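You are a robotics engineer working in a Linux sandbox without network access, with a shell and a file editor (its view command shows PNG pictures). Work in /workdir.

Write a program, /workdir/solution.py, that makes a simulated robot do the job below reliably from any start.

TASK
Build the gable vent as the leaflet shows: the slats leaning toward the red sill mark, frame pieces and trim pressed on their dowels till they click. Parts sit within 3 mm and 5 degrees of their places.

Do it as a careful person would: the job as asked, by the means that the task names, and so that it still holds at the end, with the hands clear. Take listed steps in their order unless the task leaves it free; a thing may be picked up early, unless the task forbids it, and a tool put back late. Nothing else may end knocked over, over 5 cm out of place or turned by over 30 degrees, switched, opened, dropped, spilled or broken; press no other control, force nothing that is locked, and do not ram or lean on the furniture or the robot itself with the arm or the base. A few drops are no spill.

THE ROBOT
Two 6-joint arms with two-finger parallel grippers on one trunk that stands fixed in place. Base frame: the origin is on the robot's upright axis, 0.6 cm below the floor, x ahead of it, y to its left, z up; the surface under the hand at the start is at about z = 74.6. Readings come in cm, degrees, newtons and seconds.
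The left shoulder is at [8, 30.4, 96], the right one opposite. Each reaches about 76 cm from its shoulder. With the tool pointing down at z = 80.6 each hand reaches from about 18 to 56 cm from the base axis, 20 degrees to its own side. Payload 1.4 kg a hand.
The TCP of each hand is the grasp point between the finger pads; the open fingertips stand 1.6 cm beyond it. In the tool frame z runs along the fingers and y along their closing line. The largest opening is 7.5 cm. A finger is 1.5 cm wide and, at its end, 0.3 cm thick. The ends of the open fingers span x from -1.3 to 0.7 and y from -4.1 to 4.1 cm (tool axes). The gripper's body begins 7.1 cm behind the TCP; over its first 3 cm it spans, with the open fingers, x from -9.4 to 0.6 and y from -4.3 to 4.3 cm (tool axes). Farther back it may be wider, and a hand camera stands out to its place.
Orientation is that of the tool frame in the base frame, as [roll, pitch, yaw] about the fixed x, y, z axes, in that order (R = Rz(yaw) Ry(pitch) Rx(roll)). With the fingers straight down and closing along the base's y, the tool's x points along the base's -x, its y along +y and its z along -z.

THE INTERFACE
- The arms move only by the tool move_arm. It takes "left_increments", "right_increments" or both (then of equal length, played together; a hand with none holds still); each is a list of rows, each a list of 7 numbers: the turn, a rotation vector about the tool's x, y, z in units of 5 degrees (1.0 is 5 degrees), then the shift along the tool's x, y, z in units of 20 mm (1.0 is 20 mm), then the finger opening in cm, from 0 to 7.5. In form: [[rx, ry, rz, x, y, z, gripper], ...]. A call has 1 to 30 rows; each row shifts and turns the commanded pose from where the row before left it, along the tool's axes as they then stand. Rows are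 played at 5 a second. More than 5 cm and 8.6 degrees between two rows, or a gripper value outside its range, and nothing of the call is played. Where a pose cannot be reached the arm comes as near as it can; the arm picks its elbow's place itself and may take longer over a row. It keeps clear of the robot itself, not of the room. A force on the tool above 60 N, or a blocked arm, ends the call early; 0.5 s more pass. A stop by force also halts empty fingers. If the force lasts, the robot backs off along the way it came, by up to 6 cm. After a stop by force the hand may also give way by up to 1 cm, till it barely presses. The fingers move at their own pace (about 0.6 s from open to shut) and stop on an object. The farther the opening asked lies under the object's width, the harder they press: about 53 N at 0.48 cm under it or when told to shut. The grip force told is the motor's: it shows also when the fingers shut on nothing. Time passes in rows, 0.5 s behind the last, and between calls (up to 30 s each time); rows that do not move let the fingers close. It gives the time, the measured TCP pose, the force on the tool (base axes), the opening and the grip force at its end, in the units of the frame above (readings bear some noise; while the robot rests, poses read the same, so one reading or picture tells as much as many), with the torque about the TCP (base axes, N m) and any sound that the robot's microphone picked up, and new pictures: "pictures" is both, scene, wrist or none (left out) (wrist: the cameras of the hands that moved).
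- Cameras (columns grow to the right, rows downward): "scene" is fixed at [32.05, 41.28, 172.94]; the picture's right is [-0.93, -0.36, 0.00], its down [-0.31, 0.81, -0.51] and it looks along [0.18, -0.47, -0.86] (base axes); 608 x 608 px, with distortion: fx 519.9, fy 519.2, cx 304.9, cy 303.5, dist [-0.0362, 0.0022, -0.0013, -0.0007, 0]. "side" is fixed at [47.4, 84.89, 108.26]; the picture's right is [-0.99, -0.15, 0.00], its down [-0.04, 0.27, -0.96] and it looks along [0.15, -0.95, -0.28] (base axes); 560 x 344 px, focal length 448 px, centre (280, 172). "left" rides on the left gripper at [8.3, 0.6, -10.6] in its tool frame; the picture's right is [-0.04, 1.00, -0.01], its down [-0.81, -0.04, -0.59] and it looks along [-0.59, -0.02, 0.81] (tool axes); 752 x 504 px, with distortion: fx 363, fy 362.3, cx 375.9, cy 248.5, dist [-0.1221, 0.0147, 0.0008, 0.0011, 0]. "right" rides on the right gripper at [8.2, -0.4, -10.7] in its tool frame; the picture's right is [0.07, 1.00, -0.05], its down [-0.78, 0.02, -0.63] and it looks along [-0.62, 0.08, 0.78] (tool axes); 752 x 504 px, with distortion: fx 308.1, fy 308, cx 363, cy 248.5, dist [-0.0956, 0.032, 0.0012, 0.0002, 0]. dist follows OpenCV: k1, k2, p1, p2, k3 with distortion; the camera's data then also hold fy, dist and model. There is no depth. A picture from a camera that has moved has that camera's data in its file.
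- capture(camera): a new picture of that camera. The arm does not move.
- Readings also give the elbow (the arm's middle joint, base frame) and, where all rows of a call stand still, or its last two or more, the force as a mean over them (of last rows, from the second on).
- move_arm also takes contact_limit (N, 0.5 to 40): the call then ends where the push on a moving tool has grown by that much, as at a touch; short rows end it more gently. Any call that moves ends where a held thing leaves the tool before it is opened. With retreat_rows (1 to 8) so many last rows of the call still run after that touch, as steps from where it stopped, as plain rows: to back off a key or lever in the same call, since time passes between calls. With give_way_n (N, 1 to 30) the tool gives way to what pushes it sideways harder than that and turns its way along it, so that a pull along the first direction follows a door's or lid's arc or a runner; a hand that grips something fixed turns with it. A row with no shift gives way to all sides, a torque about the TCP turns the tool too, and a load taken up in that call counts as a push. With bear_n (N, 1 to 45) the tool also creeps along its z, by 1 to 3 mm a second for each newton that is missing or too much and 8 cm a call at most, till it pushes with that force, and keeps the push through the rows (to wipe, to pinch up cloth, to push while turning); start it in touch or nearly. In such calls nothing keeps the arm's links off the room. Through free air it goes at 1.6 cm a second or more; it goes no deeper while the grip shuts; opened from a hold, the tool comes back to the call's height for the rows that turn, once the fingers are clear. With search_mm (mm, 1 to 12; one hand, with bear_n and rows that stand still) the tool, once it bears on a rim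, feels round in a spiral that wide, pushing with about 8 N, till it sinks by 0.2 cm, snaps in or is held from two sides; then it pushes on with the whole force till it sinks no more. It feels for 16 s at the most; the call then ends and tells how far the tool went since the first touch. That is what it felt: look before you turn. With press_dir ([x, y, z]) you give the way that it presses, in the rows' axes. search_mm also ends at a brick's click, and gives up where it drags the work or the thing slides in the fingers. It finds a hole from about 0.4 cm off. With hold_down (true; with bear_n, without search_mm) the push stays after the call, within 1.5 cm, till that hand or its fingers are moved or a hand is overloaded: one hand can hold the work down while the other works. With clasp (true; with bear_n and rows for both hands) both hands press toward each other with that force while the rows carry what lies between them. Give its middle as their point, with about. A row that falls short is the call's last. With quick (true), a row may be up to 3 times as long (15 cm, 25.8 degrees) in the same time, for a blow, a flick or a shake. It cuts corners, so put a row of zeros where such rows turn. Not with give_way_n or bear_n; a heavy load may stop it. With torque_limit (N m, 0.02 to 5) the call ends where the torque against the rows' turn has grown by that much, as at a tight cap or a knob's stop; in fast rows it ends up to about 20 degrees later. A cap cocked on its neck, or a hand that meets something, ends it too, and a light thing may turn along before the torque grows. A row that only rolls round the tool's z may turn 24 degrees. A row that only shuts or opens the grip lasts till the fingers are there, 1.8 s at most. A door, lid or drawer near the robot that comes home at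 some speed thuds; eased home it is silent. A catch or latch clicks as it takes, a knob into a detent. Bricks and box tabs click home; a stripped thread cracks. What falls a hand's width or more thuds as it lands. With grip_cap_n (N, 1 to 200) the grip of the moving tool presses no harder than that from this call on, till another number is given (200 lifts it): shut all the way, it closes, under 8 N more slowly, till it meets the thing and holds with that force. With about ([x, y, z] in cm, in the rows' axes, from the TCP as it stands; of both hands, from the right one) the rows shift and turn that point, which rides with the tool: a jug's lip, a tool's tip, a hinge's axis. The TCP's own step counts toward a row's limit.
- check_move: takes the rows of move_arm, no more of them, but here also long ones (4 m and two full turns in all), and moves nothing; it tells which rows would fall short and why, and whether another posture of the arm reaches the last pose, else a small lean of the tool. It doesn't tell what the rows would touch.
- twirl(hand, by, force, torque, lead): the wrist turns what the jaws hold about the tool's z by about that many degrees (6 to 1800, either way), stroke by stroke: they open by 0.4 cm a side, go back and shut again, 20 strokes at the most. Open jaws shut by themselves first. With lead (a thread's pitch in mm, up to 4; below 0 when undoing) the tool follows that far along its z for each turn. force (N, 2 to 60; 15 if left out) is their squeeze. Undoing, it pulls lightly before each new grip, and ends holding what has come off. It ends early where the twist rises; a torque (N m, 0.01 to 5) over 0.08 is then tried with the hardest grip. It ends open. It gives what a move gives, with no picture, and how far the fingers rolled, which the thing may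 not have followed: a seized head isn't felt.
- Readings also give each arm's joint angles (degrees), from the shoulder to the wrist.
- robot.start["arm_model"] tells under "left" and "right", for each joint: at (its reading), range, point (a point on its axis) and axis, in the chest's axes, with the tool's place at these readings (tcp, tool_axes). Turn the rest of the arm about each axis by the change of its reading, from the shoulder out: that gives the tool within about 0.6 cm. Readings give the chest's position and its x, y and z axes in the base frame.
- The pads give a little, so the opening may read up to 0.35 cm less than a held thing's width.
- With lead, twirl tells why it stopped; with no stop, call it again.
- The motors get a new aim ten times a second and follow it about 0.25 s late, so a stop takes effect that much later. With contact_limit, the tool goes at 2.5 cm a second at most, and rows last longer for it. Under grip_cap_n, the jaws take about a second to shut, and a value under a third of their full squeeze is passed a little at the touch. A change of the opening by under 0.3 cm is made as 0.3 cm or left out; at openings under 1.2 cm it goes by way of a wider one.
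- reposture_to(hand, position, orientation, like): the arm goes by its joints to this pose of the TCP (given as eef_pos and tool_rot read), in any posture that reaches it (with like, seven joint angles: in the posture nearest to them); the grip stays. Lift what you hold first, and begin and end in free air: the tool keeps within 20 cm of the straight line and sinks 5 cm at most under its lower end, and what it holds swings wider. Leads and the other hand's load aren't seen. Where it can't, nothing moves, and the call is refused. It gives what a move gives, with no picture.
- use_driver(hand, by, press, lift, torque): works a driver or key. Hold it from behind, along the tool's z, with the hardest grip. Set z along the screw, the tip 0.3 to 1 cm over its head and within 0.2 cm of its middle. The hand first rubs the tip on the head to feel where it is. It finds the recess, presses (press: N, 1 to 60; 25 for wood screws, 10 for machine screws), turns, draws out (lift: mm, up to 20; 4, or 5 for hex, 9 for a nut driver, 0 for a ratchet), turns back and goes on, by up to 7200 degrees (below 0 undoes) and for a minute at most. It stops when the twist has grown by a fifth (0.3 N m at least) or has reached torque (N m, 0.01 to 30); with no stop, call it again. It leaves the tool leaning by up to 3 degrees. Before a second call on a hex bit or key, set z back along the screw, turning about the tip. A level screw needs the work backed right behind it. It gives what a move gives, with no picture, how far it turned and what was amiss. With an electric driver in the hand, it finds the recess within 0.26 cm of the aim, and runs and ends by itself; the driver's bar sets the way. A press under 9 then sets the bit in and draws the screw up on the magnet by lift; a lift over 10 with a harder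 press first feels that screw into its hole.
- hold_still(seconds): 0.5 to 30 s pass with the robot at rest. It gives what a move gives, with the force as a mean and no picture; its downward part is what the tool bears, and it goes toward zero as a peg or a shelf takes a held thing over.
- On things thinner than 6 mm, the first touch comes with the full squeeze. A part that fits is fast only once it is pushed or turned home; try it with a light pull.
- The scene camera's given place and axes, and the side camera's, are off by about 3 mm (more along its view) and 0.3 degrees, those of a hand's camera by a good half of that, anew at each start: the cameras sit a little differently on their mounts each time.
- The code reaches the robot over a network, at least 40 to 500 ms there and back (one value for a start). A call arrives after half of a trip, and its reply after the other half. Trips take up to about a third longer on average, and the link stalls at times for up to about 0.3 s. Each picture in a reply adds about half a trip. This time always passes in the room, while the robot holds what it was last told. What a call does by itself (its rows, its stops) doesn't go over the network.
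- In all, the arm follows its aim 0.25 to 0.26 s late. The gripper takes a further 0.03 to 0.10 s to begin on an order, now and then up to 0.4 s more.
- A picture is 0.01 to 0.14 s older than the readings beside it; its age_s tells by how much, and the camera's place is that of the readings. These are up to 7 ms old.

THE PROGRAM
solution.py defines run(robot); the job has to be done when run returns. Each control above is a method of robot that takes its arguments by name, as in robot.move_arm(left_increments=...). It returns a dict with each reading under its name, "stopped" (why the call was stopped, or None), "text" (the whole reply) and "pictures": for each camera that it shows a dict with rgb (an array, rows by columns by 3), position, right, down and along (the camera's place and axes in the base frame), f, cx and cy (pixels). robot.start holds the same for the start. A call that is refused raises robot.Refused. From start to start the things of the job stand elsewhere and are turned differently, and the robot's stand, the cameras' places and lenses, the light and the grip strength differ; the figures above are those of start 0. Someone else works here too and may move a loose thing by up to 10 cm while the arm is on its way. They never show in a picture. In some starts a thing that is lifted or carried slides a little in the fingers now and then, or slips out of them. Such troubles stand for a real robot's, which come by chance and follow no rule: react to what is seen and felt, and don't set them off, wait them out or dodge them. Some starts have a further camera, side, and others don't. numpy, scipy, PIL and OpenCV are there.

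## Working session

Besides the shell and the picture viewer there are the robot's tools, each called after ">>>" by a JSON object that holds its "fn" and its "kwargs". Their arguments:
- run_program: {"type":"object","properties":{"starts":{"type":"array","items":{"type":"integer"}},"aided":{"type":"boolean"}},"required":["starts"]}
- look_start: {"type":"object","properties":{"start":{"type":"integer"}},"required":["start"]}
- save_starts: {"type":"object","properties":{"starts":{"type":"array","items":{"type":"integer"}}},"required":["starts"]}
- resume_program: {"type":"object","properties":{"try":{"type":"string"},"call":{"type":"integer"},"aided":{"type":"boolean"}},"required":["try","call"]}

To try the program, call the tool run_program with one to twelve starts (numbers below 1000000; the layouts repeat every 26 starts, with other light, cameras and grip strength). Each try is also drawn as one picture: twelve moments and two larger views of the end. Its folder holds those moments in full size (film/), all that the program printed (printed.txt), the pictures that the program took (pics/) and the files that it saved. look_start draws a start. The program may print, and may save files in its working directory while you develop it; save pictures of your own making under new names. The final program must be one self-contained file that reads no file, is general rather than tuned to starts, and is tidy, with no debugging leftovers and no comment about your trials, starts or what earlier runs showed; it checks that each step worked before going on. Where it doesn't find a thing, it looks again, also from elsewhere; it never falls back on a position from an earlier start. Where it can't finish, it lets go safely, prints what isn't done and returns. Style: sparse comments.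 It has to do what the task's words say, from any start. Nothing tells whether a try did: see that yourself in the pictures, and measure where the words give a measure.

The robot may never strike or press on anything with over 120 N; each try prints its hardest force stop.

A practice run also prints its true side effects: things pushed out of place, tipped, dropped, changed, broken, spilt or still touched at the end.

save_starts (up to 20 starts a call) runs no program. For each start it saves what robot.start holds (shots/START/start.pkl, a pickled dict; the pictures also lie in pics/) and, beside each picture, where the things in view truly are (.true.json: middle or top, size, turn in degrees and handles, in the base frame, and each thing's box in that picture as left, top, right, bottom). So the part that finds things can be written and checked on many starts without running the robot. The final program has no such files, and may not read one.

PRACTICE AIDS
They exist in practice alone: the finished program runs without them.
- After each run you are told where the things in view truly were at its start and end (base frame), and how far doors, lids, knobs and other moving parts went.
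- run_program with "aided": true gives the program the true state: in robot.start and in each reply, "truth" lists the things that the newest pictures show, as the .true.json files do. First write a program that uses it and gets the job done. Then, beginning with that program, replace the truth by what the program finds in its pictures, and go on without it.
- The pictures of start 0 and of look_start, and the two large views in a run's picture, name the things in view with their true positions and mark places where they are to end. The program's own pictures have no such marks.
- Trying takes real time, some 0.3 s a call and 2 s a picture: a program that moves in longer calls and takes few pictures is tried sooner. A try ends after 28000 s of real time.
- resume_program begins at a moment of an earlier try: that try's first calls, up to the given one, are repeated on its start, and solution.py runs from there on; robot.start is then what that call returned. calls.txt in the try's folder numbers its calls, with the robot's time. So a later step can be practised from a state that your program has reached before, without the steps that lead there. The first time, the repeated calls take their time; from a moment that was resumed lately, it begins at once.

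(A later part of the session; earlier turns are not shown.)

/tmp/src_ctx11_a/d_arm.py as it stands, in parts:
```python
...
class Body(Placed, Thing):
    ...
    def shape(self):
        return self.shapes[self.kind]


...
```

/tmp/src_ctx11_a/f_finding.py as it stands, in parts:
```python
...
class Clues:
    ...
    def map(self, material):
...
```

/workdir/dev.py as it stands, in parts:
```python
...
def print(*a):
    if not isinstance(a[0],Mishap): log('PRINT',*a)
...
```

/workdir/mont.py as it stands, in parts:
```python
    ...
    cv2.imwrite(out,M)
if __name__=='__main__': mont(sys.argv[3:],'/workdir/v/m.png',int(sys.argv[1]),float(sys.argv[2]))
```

>>> {"fn": "run_program", "kwargs": {"starts": [130,131,132,133,134,135,136,137,138,139]}}

```text
start 130: the program ran to its end; ended at 1906 s after 956 calls; force stops 0; side effects: none; picture: runs/039_start130/film.png
truly, at the start (base frame, cm): screened back frame middle [58.8, -15.2, 75.6], turned -94.0 degrees; cedar slat middle [32.6, -37.8, 77.9], turned 98.0 degrees; cedar slat middle [36.8, -36.8, 77.9], turned 90.0 degrees; cedar slat middle [40.3, -36.8, 77.9], turned 90.0 degrees; cedar slat middle [43.9, -36.8, 77.9], turned 90.0 degrees; cedar slat middle [47.4, -36.8, 77.9], turned 90.0 degrees; left jamb middle [47.8, 17.9, 78.2], turned 84.0 degrees; right jamb middle [51.5, 8.0, 78.2], turned -102.0 degrees; frame rail middle [51.9, -36.8, 78.2], turned -99.0 degrees; frame rail middle [58.8, -35.8, 78.2], turned 82.0 degrees; long trim middle [55.6, 30.6, 76.1], turned -91.0 degrees; long trim middle [49.3, 24.3, 76.1], turned 82.0 degrees; short trim middle [34.7, -50.7, 76.1], turned 12.0 degrees; short trim middle [61.3, -52.7, 76.1], turned 104.0 degrees;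 jamb board middle [48.6, 20.4, 76.9], turned -97.0 degrees; slat board middle [46.1, -41.3, 76.9], turned -90.0 degrees
truly, at the end (base frame, cm): screened back frame middle [39.2, -8.8, 75.6], turned -15.0 degrees; cedar slat middle [41.3, -1.0, 77.9], turned 165.0 degrees; cedar slat middle [37.0, -16.5, 77.9], turned 165.0 degrees; cedar slat middle [39.1, -8.8, 77.9], turned -15.0 degrees; cedar slat middle [38.1, -12.6, 77.9], turned 165.0 degrees; cedar slat middle [40.2, -4.9, 77.9], turned -15.0 degrees; left jamb middle [31.4, -6.7, 78.5], turned -15.0 degrees; right jamb middle [46.9, -10.9, 78.5], turned -15.0 degrees; frame rail middle [42.3, 2.4, 78.5], turned -15.0 degrees; frame rail middle [36.1, -20.0, 78.5], turned -15.0 degrees; long trim middle [47.2, -11.0, 81.1], turned 165.0 degrees; long trim middle [31.2, -6.6, 81.1], turned -15.0 degrees; short trim middle [42.3, 2.4, 81.1], turned -15.0 degrees; short trim middle [36.1, -20.0, 81.1], turned 164.0 degrees; slat board middle [46.0, -41.3, 76.9], turned -90.0 degrees
the slat isn't where it should be
the slat doesn't come free
things have moved near the slat
no way to hand the slat over
no way to hand the slat over
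The vent is built.

start 131: the program ran to its end; ended at 1269 s after 754 calls; force stops 0; side effects: none; picture: runs/039_start131/film.png
truly, at the start (base frame, cm): screened back frame middle [56.8, 0.7, 75.0], turned -88.0 degrees; cedar slat middle [38.3, -25.8, 77.4], turned 82.0 degrees; cedar slat middle [41.7, -27.2, 77.4], turned 82.0 degrees; cedar slat middle [45.3, -27.7, 77.4], turned 82.0 degrees; cedar slat middle [48.9, -28.3, 77.4], turned 82.0 degrees; cedar slat middle [51.2, -28.5, 77.4], turned 82.0 degrees; left jamb middle [43.3, 27.5, 77.7], turned 96.0 degrees; right jamb middle [41.7, 19.3, 77.7], turned 107.0 degrees; frame rail middle [57.5, -30.7, 77.7], turned 93.0 degrees; frame rail middle [67.0, -26.5, 75.8], turned 37.0 degrees; long trim middle [48.8, 42.8, 75.6], turned -74.0 degrees; long trim middle [45.0, 34.5, 75.6], turned 99.0 degrees; short trim middle [40.4, -42.6, 75.6], turned -157.0 degrees; short trim middle [67.8, -38.3, 75.2], turned 73.0 degrees; jamb board middle [46.6, 32.3, 76.3], turned -73.0 degrees; slat board middle [50.5, -33.2, 76.3], turned -98.0 degrees
truly, at the end (base frame, cm): screened back frame middle [39.6, -1.1, 75.0], turned 0.0 degrees; cedar slat middle [39.6, 7.2, 77.4], turned 0.0 degrees; cedar slat middle [39.7, 3.1, 77.4], turned 0.0 degrees; cedar slat middle [39.6, -1.1, 77.4], turned 0.0 degrees; cedar slat middle [39.6, -5.2, 77.4], turned -180.0 degrees; cedar slat middle [39.6, -9.3, 77.4], turned -180.0 degrees; left jamb middle [31.4, -1.1, 78.0], turned 0.0 degrees; right jamb middle [47.8, -1.0, 78.0], turned 0.0 degrees; frame rail middle [39.5, 10.9, 78.0], turned -179.0 degrees; frame rail middle [39.7, -13.0, 78.0], turned -180.0 degrees;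 long trim middle [48.1, -1.0, 80.7], turned -180.0 degrees; long trim middle [31.1, -1.1, 80.7], turned 0.0 degrees; short trim middle [39.5, 10.9, 80.7], turned -180.0 degrees; short trim middle [39.7, -13.0, 80.7], turned -180.0 degrees; jamb board middle [46.6, 32.3, 76.3], turned -73.0 degrees; slat board middle [51.0, -33.3, 76.3], turned -98.0 degrees
no grasp on a short trim
The vent is built.

start 132: the program ran to its end; ended at 1454 s after 794 calls; force stops 0; side effects: none; picture: runs/039_start132/film.png
truly, at the start (base frame, cm): screened back frame middle [50.3, 6.9, 76.0], turned -6.0 degrees; cedar slat middle [34.6, -23.8, 78.2], turned 98.0 degrees; cedar slat middle [38.1, -23.3, 78.2], turned 98.0 degrees; cedar slat middle [41.6, -22.8, 78.2], turned -81.0 degrees; cedar slat middle [45.1, -22.4, 78.2], turned 98.0 degrees; cedar slat middle [48.5, -21.9, 78.2], turned 98.0 degrees; left jamb middle [31.7, 32.6, 76.9], turned -158.0 degrees; right jamb middle [37.2, 26.8, 78.6], turned 97.0 degrees; frame rail middle [51.9, -21.6, 78.6], turned 94.0 degrees; frame rail middle [56.6, -19.5, 78.6], turned 98.0 degrees; long trim middle [40.2, 45.8, 76.5], turned 88.0 degrees; long trim middle [38.2, 39.6, 76.5], turned 91.0 degrees; short trim middle [38.7, -39.3, 76.5], turned 38.0 degrees; short trim middle [68.4, -32.5, 76.1], turned -177.0 degrees; slat board middle [47.9, -26.5, 77.2], turned -82.0 degrees; jamb board middle [38.8, 36.3, 77.2], turned -89.0 degrees
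truly, at the end (base frame, cm): screened back frame middle [39.9, 6.0, 76.0], turned -6.0 degrees; cedar slat middle [40.7, 13.9, 78.3], turned -6.0 degrees; cedar slat middle [40.3, 9.9, 78.3], turned -6.0 degrees; cedar slat middle [39.9, 6.0, 78.3], turned 174.0 degrees; cedar slat middle [39.5, 2.0, 78.3], turned -6.0 degrees; cedar slat middle [39.1, -1.9, 78.3], turned -6.0 degrees; left jamb middle [31.9, 6.8, 78.9], turned -6.0 degrees; right jamb middle [47.8, 5.2, 78.9], turned -5.0 degrees; frame rail middle [41.0, 17.5, 78.9], turned 175.0 degrees; frame rail middle [38.7, -5.5, 78.9], turned 174.0 degrees; long trim middle [48.0, 5.2, 81.4], turned 175.0 degrees; long trim middle [31.7, 6.8, 81.4], turned -6.0 degrees; short trim middle [41.0, 17.5, 81.4], turned 175.0 degrees; short trim middle [38.7, -5.5, 81.4], turned 175.0 degrees; jamb board middle [38.8, 36.3, 77.2], turned -89.0 degrees; slat board middle [47.8, -26.5, 77.2], turned -82.0 degrees
The vent is built.

start 133: the program ran to its end; ended at 1538 s after 809 calls; force stops 0; side effects: none; picture: runs/039_start133/film.png
truly, at the start (base frame, cm): screened back frame middle [52.2, -11.6, 75.1], turned -169.0 degrees; cedar slat middle [32.8, -38.2, 77.3], turned 96.0 degrees; cedar slat middle [36.3, -37.8, 77.3], turned 96.0 degrees; cedar slat middle [39.8, -37.5, 77.3], turned 96.0 degrees; cedar slat middle [43.3, -37.1, 77.3], turned 96.0 degrees; cedar slat middle [46.7, -36.7, 77.3], turned 96.0 degrees; left jamb middle [29.5, 11.0, 75.9], turned -96.0 degrees; right jamb middle [48.2, 13.9, 75.9], turned -110.0 degrees; frame rail middle [50.6, -37.2, 77.6], turned 103.0 degrees; frame rail middle [54.8, -37.6, 77.6], turned -75.0 degrees; long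 trim middle [50.8, 32.5, 75.6], turned 82.0 degrees; long trim middle [46.4, 25.3, 75.6], turned 81.0 degrees; short trim middle [36.3, -53.6, 75.6], turned 113.0 degrees; short trim middle [53.9, -50.4, 75.6], turned -173.0 degrees; slat board middle [45.9, -41.3, 76.3], turned -84.0 degrees; jamb board middle [45.7, 23.3, 76.3], turned -95.0 degrees
truly, at the end (base frame, cm): screened back frame middle [42.6, -9.1, 75.1], turned -28.0 degrees; cedar slat middle [46.3, -2.1, 77.3], turned 152.0 degrees; cedar slat middle [44.5, -5.6, 77.3], turned 152.0 degrees; cedar slat middle [42.5, -9.1, 77.3], turned 152.0 degrees; cedar slat middle [40.8, -12.6, 77.3], turned 152.0 degrees; cedar slat middle [39.0, -16.2, 77.3], turned -28.0 degrees; left jamb middle [35.5, -5.4, 77.9], turned -28.0 degrees; right jamb middle [49.6, -12.8, 77.9], turned -28.0 degrees; frame rail middle [37.2, -19.3, 77.9], turned 152.0 degrees; frame rail middle [47.9, 1.1, 77.9], turned -27.0 degrees; long trim middle [49.9, -12.9, 80.5], turned -28.0 degrees; long trim middle [35.3, -5.3, 80.5], turned 152.0 degrees; short trim middle [47.9, 1.1, 80.5], turned -27.0 degrees; short trim middle [37.2, -19.3, 80.5], turned 152.0 degrees; slat board middle [45.9, -41.3, 76.3], turned -84.0 degrees
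things have moved near the slat
things have moved near the slat
The vent is built.

start 134: the program ran to its end; ended at 1436 s after 802 calls; force stops 0; side effects: none; picture: runs/039_start134/film.png
truly, at the start (base frame, cm): screened back frame middle [64.6, -2.6, 76.1], turned 172.0 degrees; cedar slat middle [34.1, -28.3, 78.4], turned 90.0 degrees; cedar slat middle [37.7, -28.3, 78.4], turned 90.0 degrees; cedar slat middle [41.4, -28.2, 78.4], turned 90.0 degrees; cedar slat middle [43.5, -30.5, 78.4], turned 91.0 degrees; cedar slat middle [48.6, -28.2, 78.4], turned 90.0 degrees; left jamb middle [52.4, 25.3, 78.7], turned 91.0 degrees; right jamb middle [52.8, 18.5, 78.7], turned 81.0 degrees; frame rail middle [33.2, -44.8, 76.8], turned 67.0 degrees; frame rail middle [65.3, -25.0, 76.5], turned 1.0 degrees; long trim middle [60.5, 42.5, 76.4], turned 60.0 degrees; long trim middle [54.8, 31.3, 76.6], turned 90.0 degrees; short trim middle [44.7, -44.4, 76.6], turned 177.0 degrees; short trim middle [65.9, -41.1, 76.3], turned -12.0 degrees; jamb board middle [55.0, 27.8, 77.4], turned -95.0 degrees; slat board middle [47.3, -32.8, 77.4], turned -90.0 degrees
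truly, at the end (base frame, cm): screened back frame middle [40.7, 0.2, 76.1], turned -11.0 degrees; cedar slat middle [41.4, 4.2, 78.4], turned -11.0 degrees; cedar slat middle [40.7, 0.2, 78.4], turned 169.0 degrees; cedar slat middle [39.2, -7.9, 78.4], turned 169.0 degrees; cedar slat middle [40.0, -3.9, 78.4], turned 169.0 degrees; cedar slat middle [42.2, 8.2, 78.4], turned 169.0 degrees; left jamb middle [32.6, 1.7, 79.0], turned -11.0 degrees; right jamb middle [48.7, -1.4, 79.0], turned -11.0 degrees; frame rail middle [42.9, 11.9, 79.0], turned -11.0 degrees; frame rail middle [38.5, -11.6, 79.0], turned 169.0 degrees; long trim middle [49.0, -1.4, 81.7], turned -11.0 degrees; long trim middle [32.3, 1.7, 81.7], turned -11.0 degrees; short trim middle [38.5, -11.6, 81.7], turned 169.0 degrees; short trim middle [42.9, 11.9, 81.7], turned -11.0 degrees; slat board middle [47.3, -32.8, 77.4], turned -90.0 degrees
The vent is built.

start 135: the program ran to its end; ended at 2206 s after 1164 calls; force stops 0; side effects: none; picture: runs/039_start135/film.png
truly, at the start (base frame, cm): screened back frame middle [59.4, -7.3, 75.7], turned -79.0 degrees; cedar slat middle [37.6, -29.0, 78.1], turned 73.0 degrees; cedar slat middle [41.1, -30.0, 78.1], turned 73.0 degrees; cedar slat middle [44.6, -31.1, 78.1], turned 73.0 degrees; cedar slat middle [48.1, -32.1, 78.1], turned 73.0 degrees; cedar slat middle [51.6, -33.2, 78.1], turned 73.0 degrees; left jamb middle [50.6, 13.8, 78.4], turned 88.0 degrees; right jamb middle [47.6, 21.2, 78.4], turned -103.0 degrees; frame rail middle [55.0, -33.0, 78.4], turned 73.0 degrees; frame rail middle [65.4, -26.3, 76.2], turned -146.0 degrees; long trim middle [51.9, 34.9, 76.3], turned 75.0 degrees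; long trim middle [50.4, 28.8, 76.3], turned 80.0 degrees; short trim middle [43.2, -47.8, 76.3], turned 148.0 degrees; short trim middle [56.1, -49.3, 76.3], turned -49.0 degrees; slat board middle [49.0, -37.2, 77.0], turned -107.0 degrees; jamb board middle [50.3, 25.3, 77.0], turned -100.0 degrees
truly, at the end (base frame, cm): screened back frame middle [41.7, -3.8, 75.7], turned -14.0 degrees; cedar slat middle [43.7, 4.3, 78.1], turned -14.0 degrees; cedar slat middle [42.7, 0.3, 78.1], turned -14.0 degrees; cedar slat middle [41.7, -3.7, 78.1], turned -14.0 degrees; cedar slat middle [40.8, -7.8, 78.1], turned -14.0 degrees; cedar slat middle [39.7, -11.8, 78.1], turned 166.0 degrees; left jamb middle [33.7, -1.8, 78.7], turned -14.0 degrees; right jamb middle [49.8, -5.7, 78.7], turned -14.0 degrees; frame rail middle [44.6, 7.9, 78.7], turned -14.0 degrees; frame rail middle [38.8, -15.4, 78.7], turned -14.0 degrees; long trim middle [50.0, -5.8, 81.4], turned -14.0 degrees; long trim middle [33.4, -1.7, 81.4], turned -14.0 degrees; short trim middle [44.6, 7.9, 81.4], turned 166.0 degrees; short trim middle [38.8, -15.4, 81.4], turned -14.0 degrees; jamb board middle [50.4, 25.5, 77.0], turned -100.0 degrees
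the frame isn't where it should be
the rail isn't where it should be
the rail isn't where it should be
no grasp on a rail
no grasp on a rail
no grasp on a rail
no grasp on a rail
no grasp on a rail
no grasp on a rail
no grasp on a rail
no grasp on a rail
no grasp on a rail
no grasp on a rail
things have moved near the slat
The vent is built.

start 136: the program ran to its end; ended at 1553 s after 898 calls; force stops 0; side effects: none; picture: runs/039_start136/film.png
truly, at the start (base frame, cm): screened back frame middle [53.4, 0.6, 75.9], turned 95.0 degrees; cedar slat middle [35.4, -26.5, 78.3], turned 97.0 degrees; cedar slat middle [39.1, -26.0, 78.3], turned 97.0 degrees; cedar slat middle [42.9, -25.5, 78.3], turned 97.0 degrees; cedar slat middle [46.6, -25.1, 78.3], turned 97.0 degrees; cedar slat middle [50.4, -24.6, 78.3], turned 97.0 degrees; left jamb middle [42.7, 18.1, 78.7], turned -93.0 degrees; right jamb middle [43.2, 23.5, 78.7], turned -85.0 degrees; frame rail middle [54.6, -25.4, 78.7], turned -81.0 degrees; frame rail middle [58.2, -23.2, 78.7], turned 104.0 degrees; long trim middle [42.5, 40.4, 76.5], turned 94.0 degrees; long trim middle [42.3, 32.0, 76.5], turned -87.0 degrees; short trim middle [51.8, -41.5, 76.5], turned -20.0 degrees; short trim middle [66.8, -34.9, 76.4], turned -7.0 degrees; slat board middle [49.6, -29.5, 77.2], turned -83.0 degrees; jamb board middle [43.8, 29.7, 77.2], turned -86.0 degrees
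truly, at the end (base frame, cm): screened back frame middle [36.9, -1.2, 75.9], turned 7.0 degrees; cedar slat middle [35.9, 7.3, 78.4], turned -173.0 degrees; cedar slat middle [36.4, 3.1, 78.4], turned -173.0 degrees; cedar slat middle [36.8, -1.2, 78.4], turned -173.0 degrees; cedar slat middle [37.4, -5.4, 78.4], turned -173.0 degrees; cedar slat middle [37.9, -9.7, 78.4], turned 7.0 degrees; left jamb middle [28.4, -2.3, 79.0], turned 7.0 degrees; right jamb middle [45.4, -0.1, 79.0], turned 7.0 degrees; frame rail middle [35.3, 11.1, 79.0], turned 7.0 degrees; frame rail middle [38.4, -13.6, 79.0], turned 7.0 degrees; long trim middle [45.7, -0.1, 81.7], turned 7.0 degrees; long trim middle [28.1, -2.3, 81.7], turned -173.0 degrees; short trim middle [35.3, 11.1, 81.7], turned 7.0 degrees; short trim middle [38.4, -13.6, 81.7], turned -173.0 degrees; jamb board middle [47.7, 34.5, 77.2], turned -76.0 degrees; slat board middle [48.9, -31.3, 77.2], turned -78.0 degrees
the left jamb slipped out of the fingers
The vent is built.

start 137: the program ran to its end; ended at 1212 s after 713 calls; force stops 0; side effects: none; picture: runs/039_start137/film.png
truly, at the start (base frame, cm): screened back frame middle [64.0, -12.7, 74.9], turned 0.0 degrees; cedar slat middle [35.5, -37.9, 77.3], turned 80.0 degrees; cedar slat middle [39.2, -38.5, 77.3], turned 81.0 degrees; cedar slat middle [43.0, -39.0, 77.3], turned 81.0 degrees; cedar slat middle [46.7, -39.6, 77.3], turned 81.0 degrees; cedar slat middle [50.4, -40.2, 77.3], turned 81.0 degrees; left jamb middle [50.6, 15.5, 77.6], turned 87.0 degrees; right jamb middle [53.3, 8.4, 77.6], turned -89.0 degrees; frame rail middle [53.8, -39.2, 77.6], turned 77.0 degrees; frame rail middle [60.8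, -40.9, 77.6], turned -87.0 degrees; long trim middle [47.9, 29.6, 75.4], turned -87.0 degrees; long trim middle [52.1, 22.2, 75.4], turned 87.0 degrees; short trim middle [34.5, -52.4, 75.4], turned -176.0 degrees; short trim middle [52.0, -56.4, 75.4], turned 170.0 degrees; jamb board middle [53.6, 19.6, 76.2], turned -90.0 degrees; slat board middle [48.3, -44.7, 76.2], turned -99.0 degrees
truly, at the end (base frame, cm): screened back frame middle [42.9, -11.7, 74.9], turned -6.0 degrees; cedar slat middle [43.8, -3.2, 77.3], turned 174.0 degrees; cedar slat middle [43.4, -7.4, 77.3], turned 174.0 degrees; cedar slat middle [42.8, -11.6, 77.3], turned 174.0 degrees; cedar slat middle [42.3, -15.9, 77.3], turned 174.0 degrees; cedar slat middle [41.9, -20.1, 77.3], turned -6.0 degrees; left jamb middle [34.4, -10.7, 78.0], turned -6.0 degrees; right jamb middle [51.3, -12.6, 78.0], turned -6.0 degrees; frame rail middle [44.2, 0.6, 78.0], turned 174.0 degrees; frame rail middle [41.5, -24.0, 78.0], turned 174.0 degrees; long trim middle [34.1, -10.7, 80.7], turned 174.0 degrees; long trim middle [51.6, -12.6, 80.7], turned -6.0 degrees; short trim middle [44.2, 0.6, 80.7], turned 174.0 degrees; short trim middle [41.5, -24.0, 80.7], turned 174.0 degrees; slat board middle [48.3, -44.7, 76.2], turned -99.0 degrees
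The vent is built.

start 138: the program ran to its end; ended at 1566 s after 722 calls; force stops 0; side effects: none; picture: runs/039_start138/film.png
truly, at the start (base frame, cm): screened back frame middle [58.8, -9.8, 75.8], turned -97.0 degrees; cedar slat middle [28.3, -33.1, 78.2], turned 90.0 degrees; cedar slat middle [32.1, -33.1, 78.2], turned 90.0 degrees; cedar slat middle [35.9, -33.2, 78.2], turned 90.0 degrees; cedar slat middle [39.6, -33.2, 78.2], turned 90.0 degrees; cedar slat middle [43.4, -33.2, 78.2], turned 90.0 degrees; left jamb middle [48.7, 15.3, 78.6], turned -82.0 degrees; right jamb middle [48.4, 23.0, 78.6], turned -85.0 degrees; frame rail middle [59.3, -33.4, 77.7], turned 90.0 degrees; frame rail middle [51.2, -32.6, 76.6], turned 59.0 degrees; long trim middle [48.6, 36.0, 76.4], turned 93.0 degrees; long trim middle [48.3, 29.4, 76.4], turned -86.0 degrees; short trim middle [35.2, -51.2, 76.4], turned 29.0 degrees; short trim middle [46.3, -48.3, 76.4], turned -96.0 degrees; jamb board middle [49.7, 25.3, 77.2], turned -87.0 degrees; slat board middle [42.0, -38.0, 77.2], turned -90.0 degrees
truly, at the end (base frame, cm): screened back frame middle [43.3, -8.7, 75.8], turned -98.0 degrees; cedar slat middle [51.7, -9.8, 78.3], turned -98.0 degrees; cedar slat middle [47.5, -9.3, 78.3], turned -98.0 degrees; cedar slat middle [43.3, -8.6, 78.3], turned -98.0 degrees; cedar slat middle [39.1, -8.0, 78.3], turned -98.0 degrees; cedar slat middle [34.8, -7.5, 78.3], turned 82.0 degrees; left jamb middle [44.4, -0.3, 78.9], turned -98.0 degrees; right jamb middle [42.1, -17.1, 78.9], turned -98.0 degrees; frame rail middle [55.5, -10.4, 78.9], turned -98.0 degrees; frame rail middle [31.0, -7.0, 78.9], turned 82.0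 degrees; long trim middle [42.1, -17.4, 81.6], turned 82.0 degrees; long trim middle [44.5, 0.0, 81.6], turned -98.0 degrees; short trim middle [55.5, -10.4, 81.6], turned -98.0 degrees; short trim middle [31.0, -7.0, 81.6], turned -98.0 degrees; slat board middle [41.9, -38.0, 77.2], turned -90.0 degrees
The vent is built.

start 139: the program ran to its end; ended at 1293 s after 784 calls; force stops 0; side effects: none; picture: runs/039_start139/film.png
truly, at the start (base frame, cm): screened back frame middle [54.2, 0.6, 75.1], turned -87.0 degrees; cedar slat middle [33.3, -26.0, 77.5], turned 84.0 degrees; cedar slat middle [36.9, -26.3, 77.5], turned 84.0 degrees; cedar slat middle [40.6, -26.7, 77.5], turned -96.0 degrees; cedar slat middle [44.0, -29.6, 77.5], turned 84.0 degrees; cedar slat middle [47.9, -27.5, 77.5], turned 84.0 degrees; left jamb middle [42.6, 26.5, 77.8], turned 83.0 degrees; right jamb middle [37.2, 19.5, 77.8], turned -90.0 degrees; frame rail middle [51.8, -28.9, 77.8], turned 96.0 degrees; frame rail middle [58.9, -18.6, 75.6], turned -148.0 degrees; long trim middle [43.2, 41.7, 75.6], turned 68.0 degrees; long trim middle [42.6, 32.1, 75.6], turned 81.0 degrees; short trim middle [37.2, -42.8, 75.6], turned 97.0 degrees; short trim middle [51.1, -44.0, 75.6], turned 83.0 degrees; slat board middle [46.1, -32.0, 76.4], turned -96.0 degrees; jamb board middle [44.5, 29.0, 76.4], turned -91.0 degrees
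truly, at the end (base frame, cm): screened back frame middle [39.0, -0.8, 75.1], turned -7.0 degrees; cedar slat middle [40.2, 7.5, 77.5], turned -7.0 degrees; cedar slat middle [39.5, 3.3, 77.5], turned -7.0 degrees; cedar slat middle [39.0, -0.8, 77.5], turned 173.0 degrees; cedar slat middle [38.4, -4.9, 77.5], turned -7.0 degrees; cedar slat middle [37.9, -9.1, 77.5], turned 173.0 degrees; left jamb middle [30.8, 0.3, 78.1], turned -7.0 degrees; right jamb middle [47.3, -1.9, 78.1], turned -8.0 degrees; frame rail middle [40.6, 11.2, 78.1], turned -7.0 degrees; frame rail middle [37.5, -12.9, 78.1], turned -7.0 degrees; long trim middle [30.5, 0.3, 80.8], turned -7.0 degrees; long trim middle [47.6, -2.0, 80.8], turned 172.0 degrees; short trim middle [40.6, 11.2, 80.8], turned -7.0 degrees; short trim middle [37.5, -12.9, 80.8], turned -7.0 degrees; slat board middle [46.2, -32.4, 76.4], turned -96.0 degrees; jamb board middle [43.1, 30.9, 76.4], turned -87.0 degrees
the slat slipped out of the fingers
The vent is built.
```

```bash
cd /workdir; for d in runs/039_start*; do echo "== $d"; cat $d/printed.txt; done
```

```text
== runs/039_start130
the slat isn't where it should be
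the slat doesn't come free
things have moved near the slat
no way to hand the slat over
no way to hand the slat over
The vent is built.
== runs/039_start131
no grasp on a short trim
The vent is built.
== runs/039_start132
The vent is built.
== runs/039_start133
things have moved near the slat
things have moved near the slat
The vent is built.
== runs/039_start134
The vent is built.
== runs/039_start135
the frame isn't where it should be
the rail isn't where it should be
the rail isn't where it should be
no grasp on a rail
no grasp on a rail
no grasp on a rail
no grasp on a rail
no grasp on a rail
no grasp on a rail
no grasp on a rail
no grasp on a rail
no grasp on a rail
no grasp on a rail
things have moved near the slat
The vent is built.
== runs/039_start136
the left jamb slipped out of the fingers
The vent is built.
== runs/039_start137
The vent is built.
== runs/039_start138
The vent is built.
== runs/039_start139
the slat slipped out of the fingers
The vent is built.
```

```bash
cd /workdir && cat ov; cat > pv <<'E'
#!/usr/bin/env python3
# ./pv RUN START cols scale [crop x0,y0,x1,y1] names... (pics of a plain run; 's:a-b' = all scene pics in a range)
import sys,glob,cv2,numpy as np,os
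run,s,cols,sc,*names=sys.argv[1:];d=f'/workdir/runs/{run}_start{s}/pics/';crop=None
if ',' in names[0]: crop=list(map(int,names.pop(0).split(',')))
F=sorted(glob.glob(d+'*.png'),key=lambda f:int(os.path.basename(f).split('_')[0]));num=lambda f:int(os.path.basename(f).split('_')[0]);fs=[]
for n in names:
    if ':' in n: c,r=n.split(':');a,b=map(int,r.split('-'));fs+=[f for f in F if a<=num(f)<=b and f.split('_')[-1][0] in c and 'side' not in f]
    else: fs+=[f for f in F if num(f)==int(n)]
ims=[]
for f in fs:
    im=cv2.imread(f)
    if crop: im=im[crop[1]:crop[3],crop[0]:crop[2]]
    im=cv2.resize(im,None,fx=float(sc),fy=float(sc),interpolation=cv2.INTER_AREA if float(sc)<1 else cv2.INTER_CUBIC);cv2.putText(im,os.path.basename(f)[:-4],(3,14),0,.5,(0,255,255),1);ims.append(im)
h,w=max(i.shape[0] for i in ims),max(i.shape[1] for i in ims);c=int(cols);M=np.zeros((h*-(-len(ims)//c),w*c,3),np.uint8)
for k,i in enumerate(ims): M[k//c*h:k//c*h+i.shape[0],k%c*w:k%c*w+i.shape[1]]=i
cv2.imwrite('/workdir/v/m.png',M);print(len(ims),M.shape)
E
chmod +x pv; for s in 135 136 130; do ls runs/039_start$s/pics | grep png | sort -n | sed 's/_\(.\).*/\1/' | tr '\n' ' '; echo; echo; done; cat runs/039_start135/pics/$(ls runs/039_start135/pics | grep right.json | head -1)
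```

```text
#!/bin/bash
# ov RUN START cols scale names...
d=/workdir/runs/$1_start$2/ov; c=$3; s=$4; shift 4; f=""
for n in "$@"; do [ -f $d/$n.jpg ] && f="$f $d/$n.jpg" || echo "no $n"; done
rm -f /workdir/v/m.png; python3 /workdir/mont.py $c $s $f
000l 000r 000s 000s 005s 007s 011l 017r 022l 026l 030l 033l 039r 043r 046r 050r 055r 056s 060s 065l 068l 073r 077r 082r 083s 097r 098s 101s 104l 108l 111l 114l 119r 122r 126r 129r 134l 135s 143l 144s 148l 149r 156l 157r 171l 172r 177l 178r 182r 190l 191r 194r 195s 201r 202s 206l 207r 212l 213r 220l 221r 225l 226r 230r 241l 242r 245r 246s 254r 255s 260l 261r 268s 271l 274l 277r 278s 283l 284r 290l 291r 298l 299r 310l 311r 315l 316r 322l 330l 331r 334s 337l 340l 344r 347r 353l 354r 358r 366s 370l 373l 377r 380r 385r 393s 397l 400l 404r 407r 412r 421s 425l 428l 433r 436r 441r 450s 454l 457l 461r 464r 469r 476s 479l 482l 487r 490r 494r 502s 506l 509l 514r 517r 522r 529s 533l 536l 541r 544r 548r 556s 559l 562l 566r 569r 573r 580s 584l 587l 592r 595r 599r 608s 612l 615l 619r 622r 626r 627s 637r 638s 641r 642s 645l 646r 654l 655s 659l 660r 665l 666r 675l 676r 682l 683r 694l 695r 701l 702r 706l 707r 712r 721l 722r 725r 726s 733r 734s 738l 739r 743l 744r 753l 754r 758l 759r 761l 762r 766r 767s 776r 777s 781l 782r 788l 789r 797l 798r 802l 803r 805l 806r 810r 811s 820r 821s 825l 826r 831l 832r 843l 844r 848l 849r 851l 852r 856r 857s 860s 864l 867l 872r 875r 880r 881s 892r 893s 897l 898r 903l 904r 914l 915r 919l 920r 922l 923r 927r 928s 935r 936s 940l 941r 946l 947r 955l 956r 961l 962r 971l 972r 976l 977r 979l 980r 984l 985s 995l 996s 1000l 1001r 1005l 1006r 1015l 1016r 1020l 1021r 1025r 1032l 1033r 1037l 1038s 1048l 1049s 1053l 1054r 1059l 1060r 1074l 1075r 1079l 1080r 1084r 1093l 1094r 1097r 1098s 1107r 1108s 1112l 1113r 1117l 1118r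 1125l 1126r 1130l 1131r 1135l 1143l 1144r 1148r 1149s 1160r 1161s 1165l 1166r 1172l 1173r 1179l 1180r 1186l 1187r 1191l 1192r 1196r 1204l 1205r 

000l 000r 000s 000s 005s 007s 011l 016r 021l 025l 028l 032l 038r 041r 045r 049r 054l 055s 071l 072s 076s 080l 083l 087l 090l 095r 099r 102r 106r 112r 113s 121r 122s 126s 129l 132l 137r 140r 145l 146s 155l 156s 158l 159s 163l 164s 167r 168l 177r 178s 183l 184r 189l 190r 201l 202r 206l 207r 212r 219l 220r 225l 226s 234l 235s 240l 241s 244r 245l 258r 259s 263l 264r 269l 270r 276l 277r 285l 286r 290l 291r 295l 303l 304r 308r 309s 319r 320s 324l 325r 329l 330r 337l 338r 353l 354r 358l 359r 364r 365s 375r 376s 380l 381r 386l 387r 393l 394r 401l 402r 408l 409r 415l 416r 423l 424r 431l 432r 437l 438r 442r 449l 450r 454r 455s 461r 462s 466l 467r 471l 472r 478l 479r 483l 484r 494l 495r 499l 500r 502l 503r 507r 508s 517r 518s 522l 523r 527l 528r 536l 537r 541l 542r 544l 545r 551r 552s 559r 560s 564l 565r 569l 570r 578l 579r 583l 584r 586l 587r 592r 593s 599r 600s 604l 605r 609l 610r 621l 622r 626l 627r 629l 630r 635r 636s 645r 646s 650l 651r 655l 656r 665l 666r 670l 671r 673l 674r 678l 679s 687l 688s 692l 693r 699l 700r 707l 708r 712l 713r 717r 726l 727r 732l 733s 740l 741s 745l 746r 750l 751r 761l 762r 766l 767r 771l 779l 780r 785r 786s 797r 798s 802l 803r 807l 808r 815l 816r 820l 821r 825l 833l 834r 839r 840s 849r 850s 853r 854s 857l 858r 869l 870s 875l 876r 879l 880r 886l 887r 898l 899r 904l 905r 910l 911r 919l 920r 924l 925r 931r 939l 940r 

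000l 000r 000s 000s 005s 007s 011l 016r 022l 026l 030l 034l 040r 044r 048r 052r 058r 059s 068r 069s 074l 075s 084l 085s 090l 091r 095l 096r 106l 107r 112l 113r 118r 128l 129r 133r 134s 140r 141s 147l 148r 152l 153r 166l 167r 171l 172r 177r 187l 188r 191r 192s 200r 201s 205l 206r 210l 211r 218l 219r 226l 227r 232l 233r 237l 238r 242l 251l 252r 257r 258s 265r 266s 270l 271r 275l 276r 283l 284r 290l 291r 295l 296r 301r 309l 310r 314r 315s 321r 322s 326l 327r 331l 332r 340l 341r 347l 348r 358l 359r 363l 364r 367l 368r 372r 373s 376s 380l 383l 387r 390r 396r 397s 404r 405s 412s 415l 418l 422r 425r 430l 433l 436l 439l 443r 446r 449r 453r 457r 458s 464r 465s 470l 471r 477l 478r 487l 488r 492l 493r 496l 497r 501r 502s 508r 509s 513l 514r 519l 520r 529l 530r 534l 535r 537l 538r 543r 544s 547s 550l 553l 557r 560r 564r 565s 572r 573s 577r 578s 581l 582r 592l 593s 600s 603l 606l 610r 613r 617l 618s 626l 627s 630l 631s 634r 635l 647r 648s 652l 653r 658l 659r 668l 669r 673l 674r 676l 677r 681r 682s 688r 689s 692r 693s 696l 697r 708l 709s 716s 719l 722l 726r 729r 733l 734s 745l 746s 749l 750s 753r 754l 763r 764s 768l 769r 774l 775r 785l 786r 790l 791r 793l 794r 798l 799s 808l 809s 813l 814r 818l 819r 827l 828r 832l 833r 838r 845l 846r 851l 852s 859l 860s 863l 864s 867r 868l 877r 878s 882l 883r 887l 888r 896l 897r 901l 902r 906r 907s 914r 915s 919l 920r 923l 924r 929l 930r 934l 935r 939l 945l 946r 951r 952s 963r 964s 968l 969r 974l 975r 982l 983r 987l 988r 992r 999l 1000r 

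{"position": [20.64, -31.57, 110.16], "right": [-0.099, 0.9951, 0.0028], "down": [0.7258, 0.0702, 0.6842], "along": [0.6807, 0.0697, -0.7293], "f": 371.3, "cx": 392.1, "cy": 250.4, "fy": 371.6, "dist": [-0.0791, 0.0184, -0.0011, -0.0007, 0], "model": "radial", "age_s": 0.014}
```

```bash
cd /workdir && ./pv 039 136 4 1.1 60,130,520,430 s:5-165
```

```text
12 (990, 2024, 3)
```

View /workdir/v/m.png

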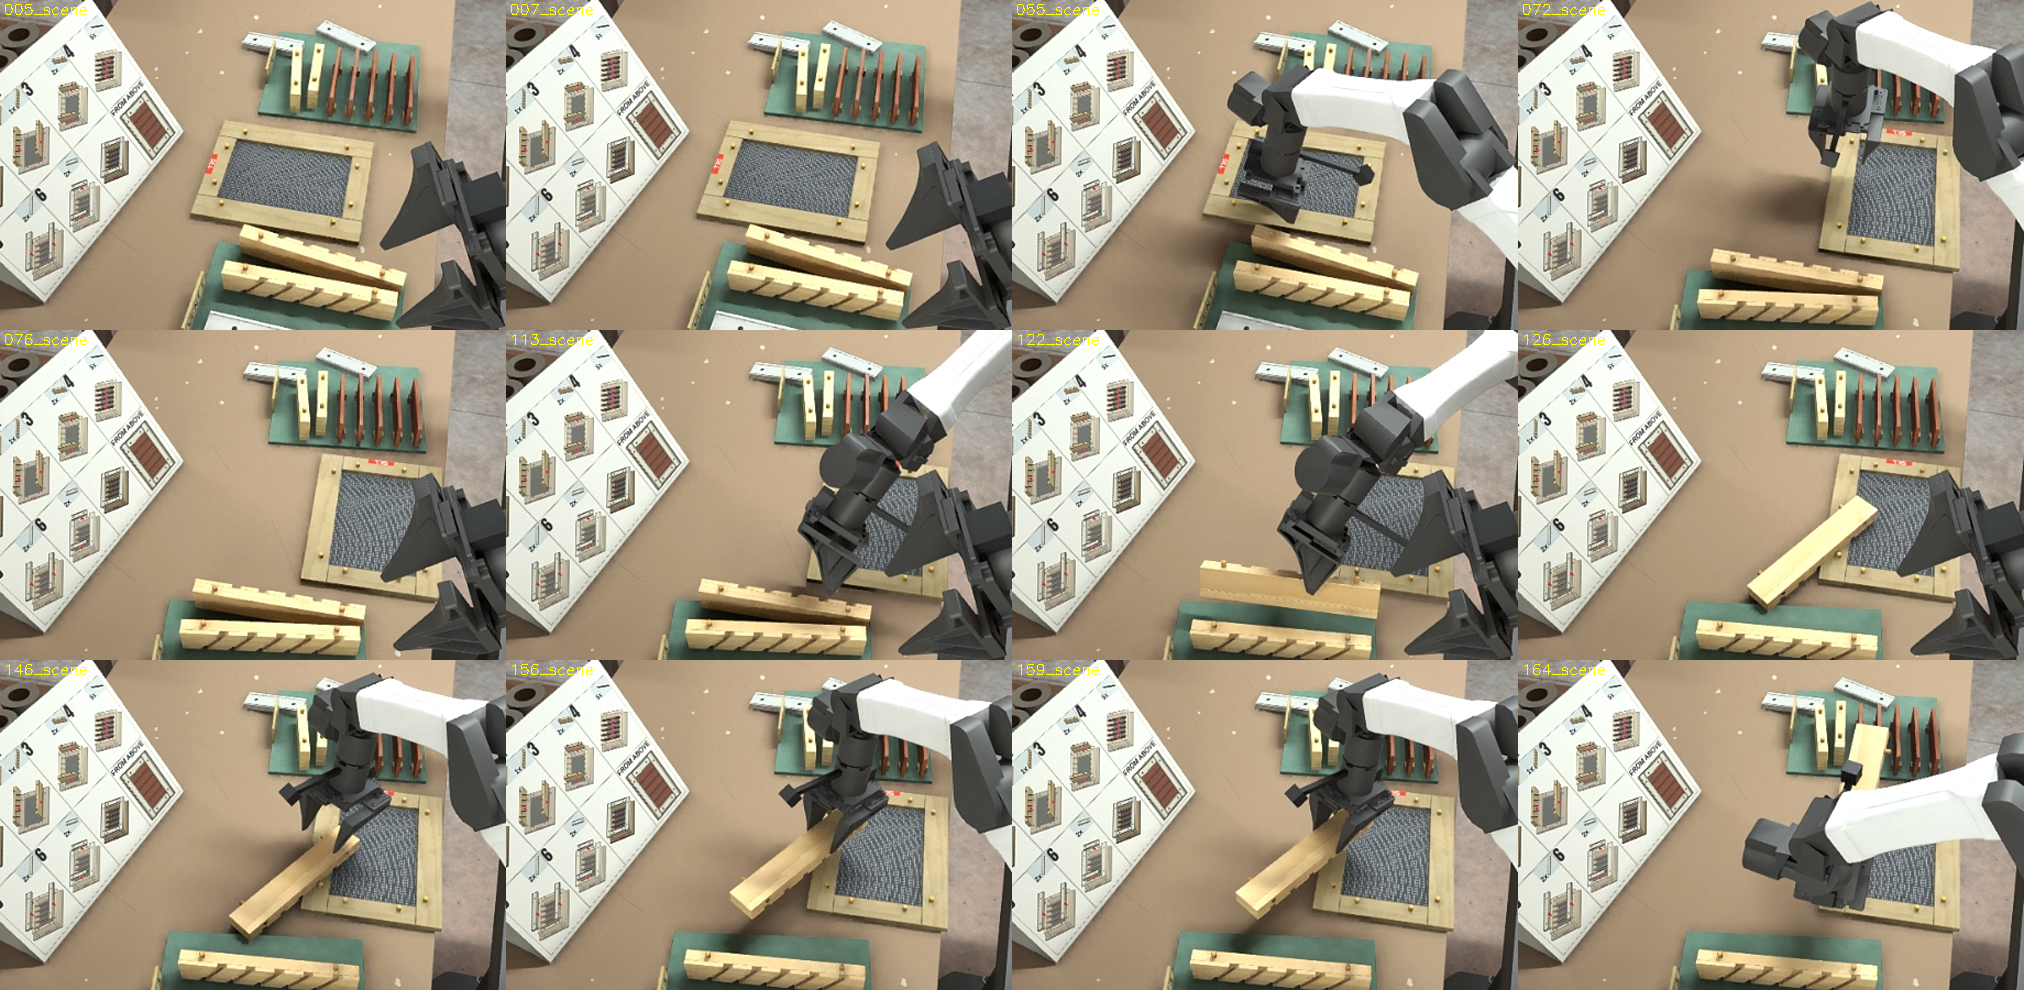

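```bash
cd /workdir && ./pv 039 135 4 1.1 60,100,520,400 7 56 60 83 98 101 246 255 268 278 334 366 393 450 529 608 627 638 642 655
```

```text
20 (1650, 2024, 3)
```

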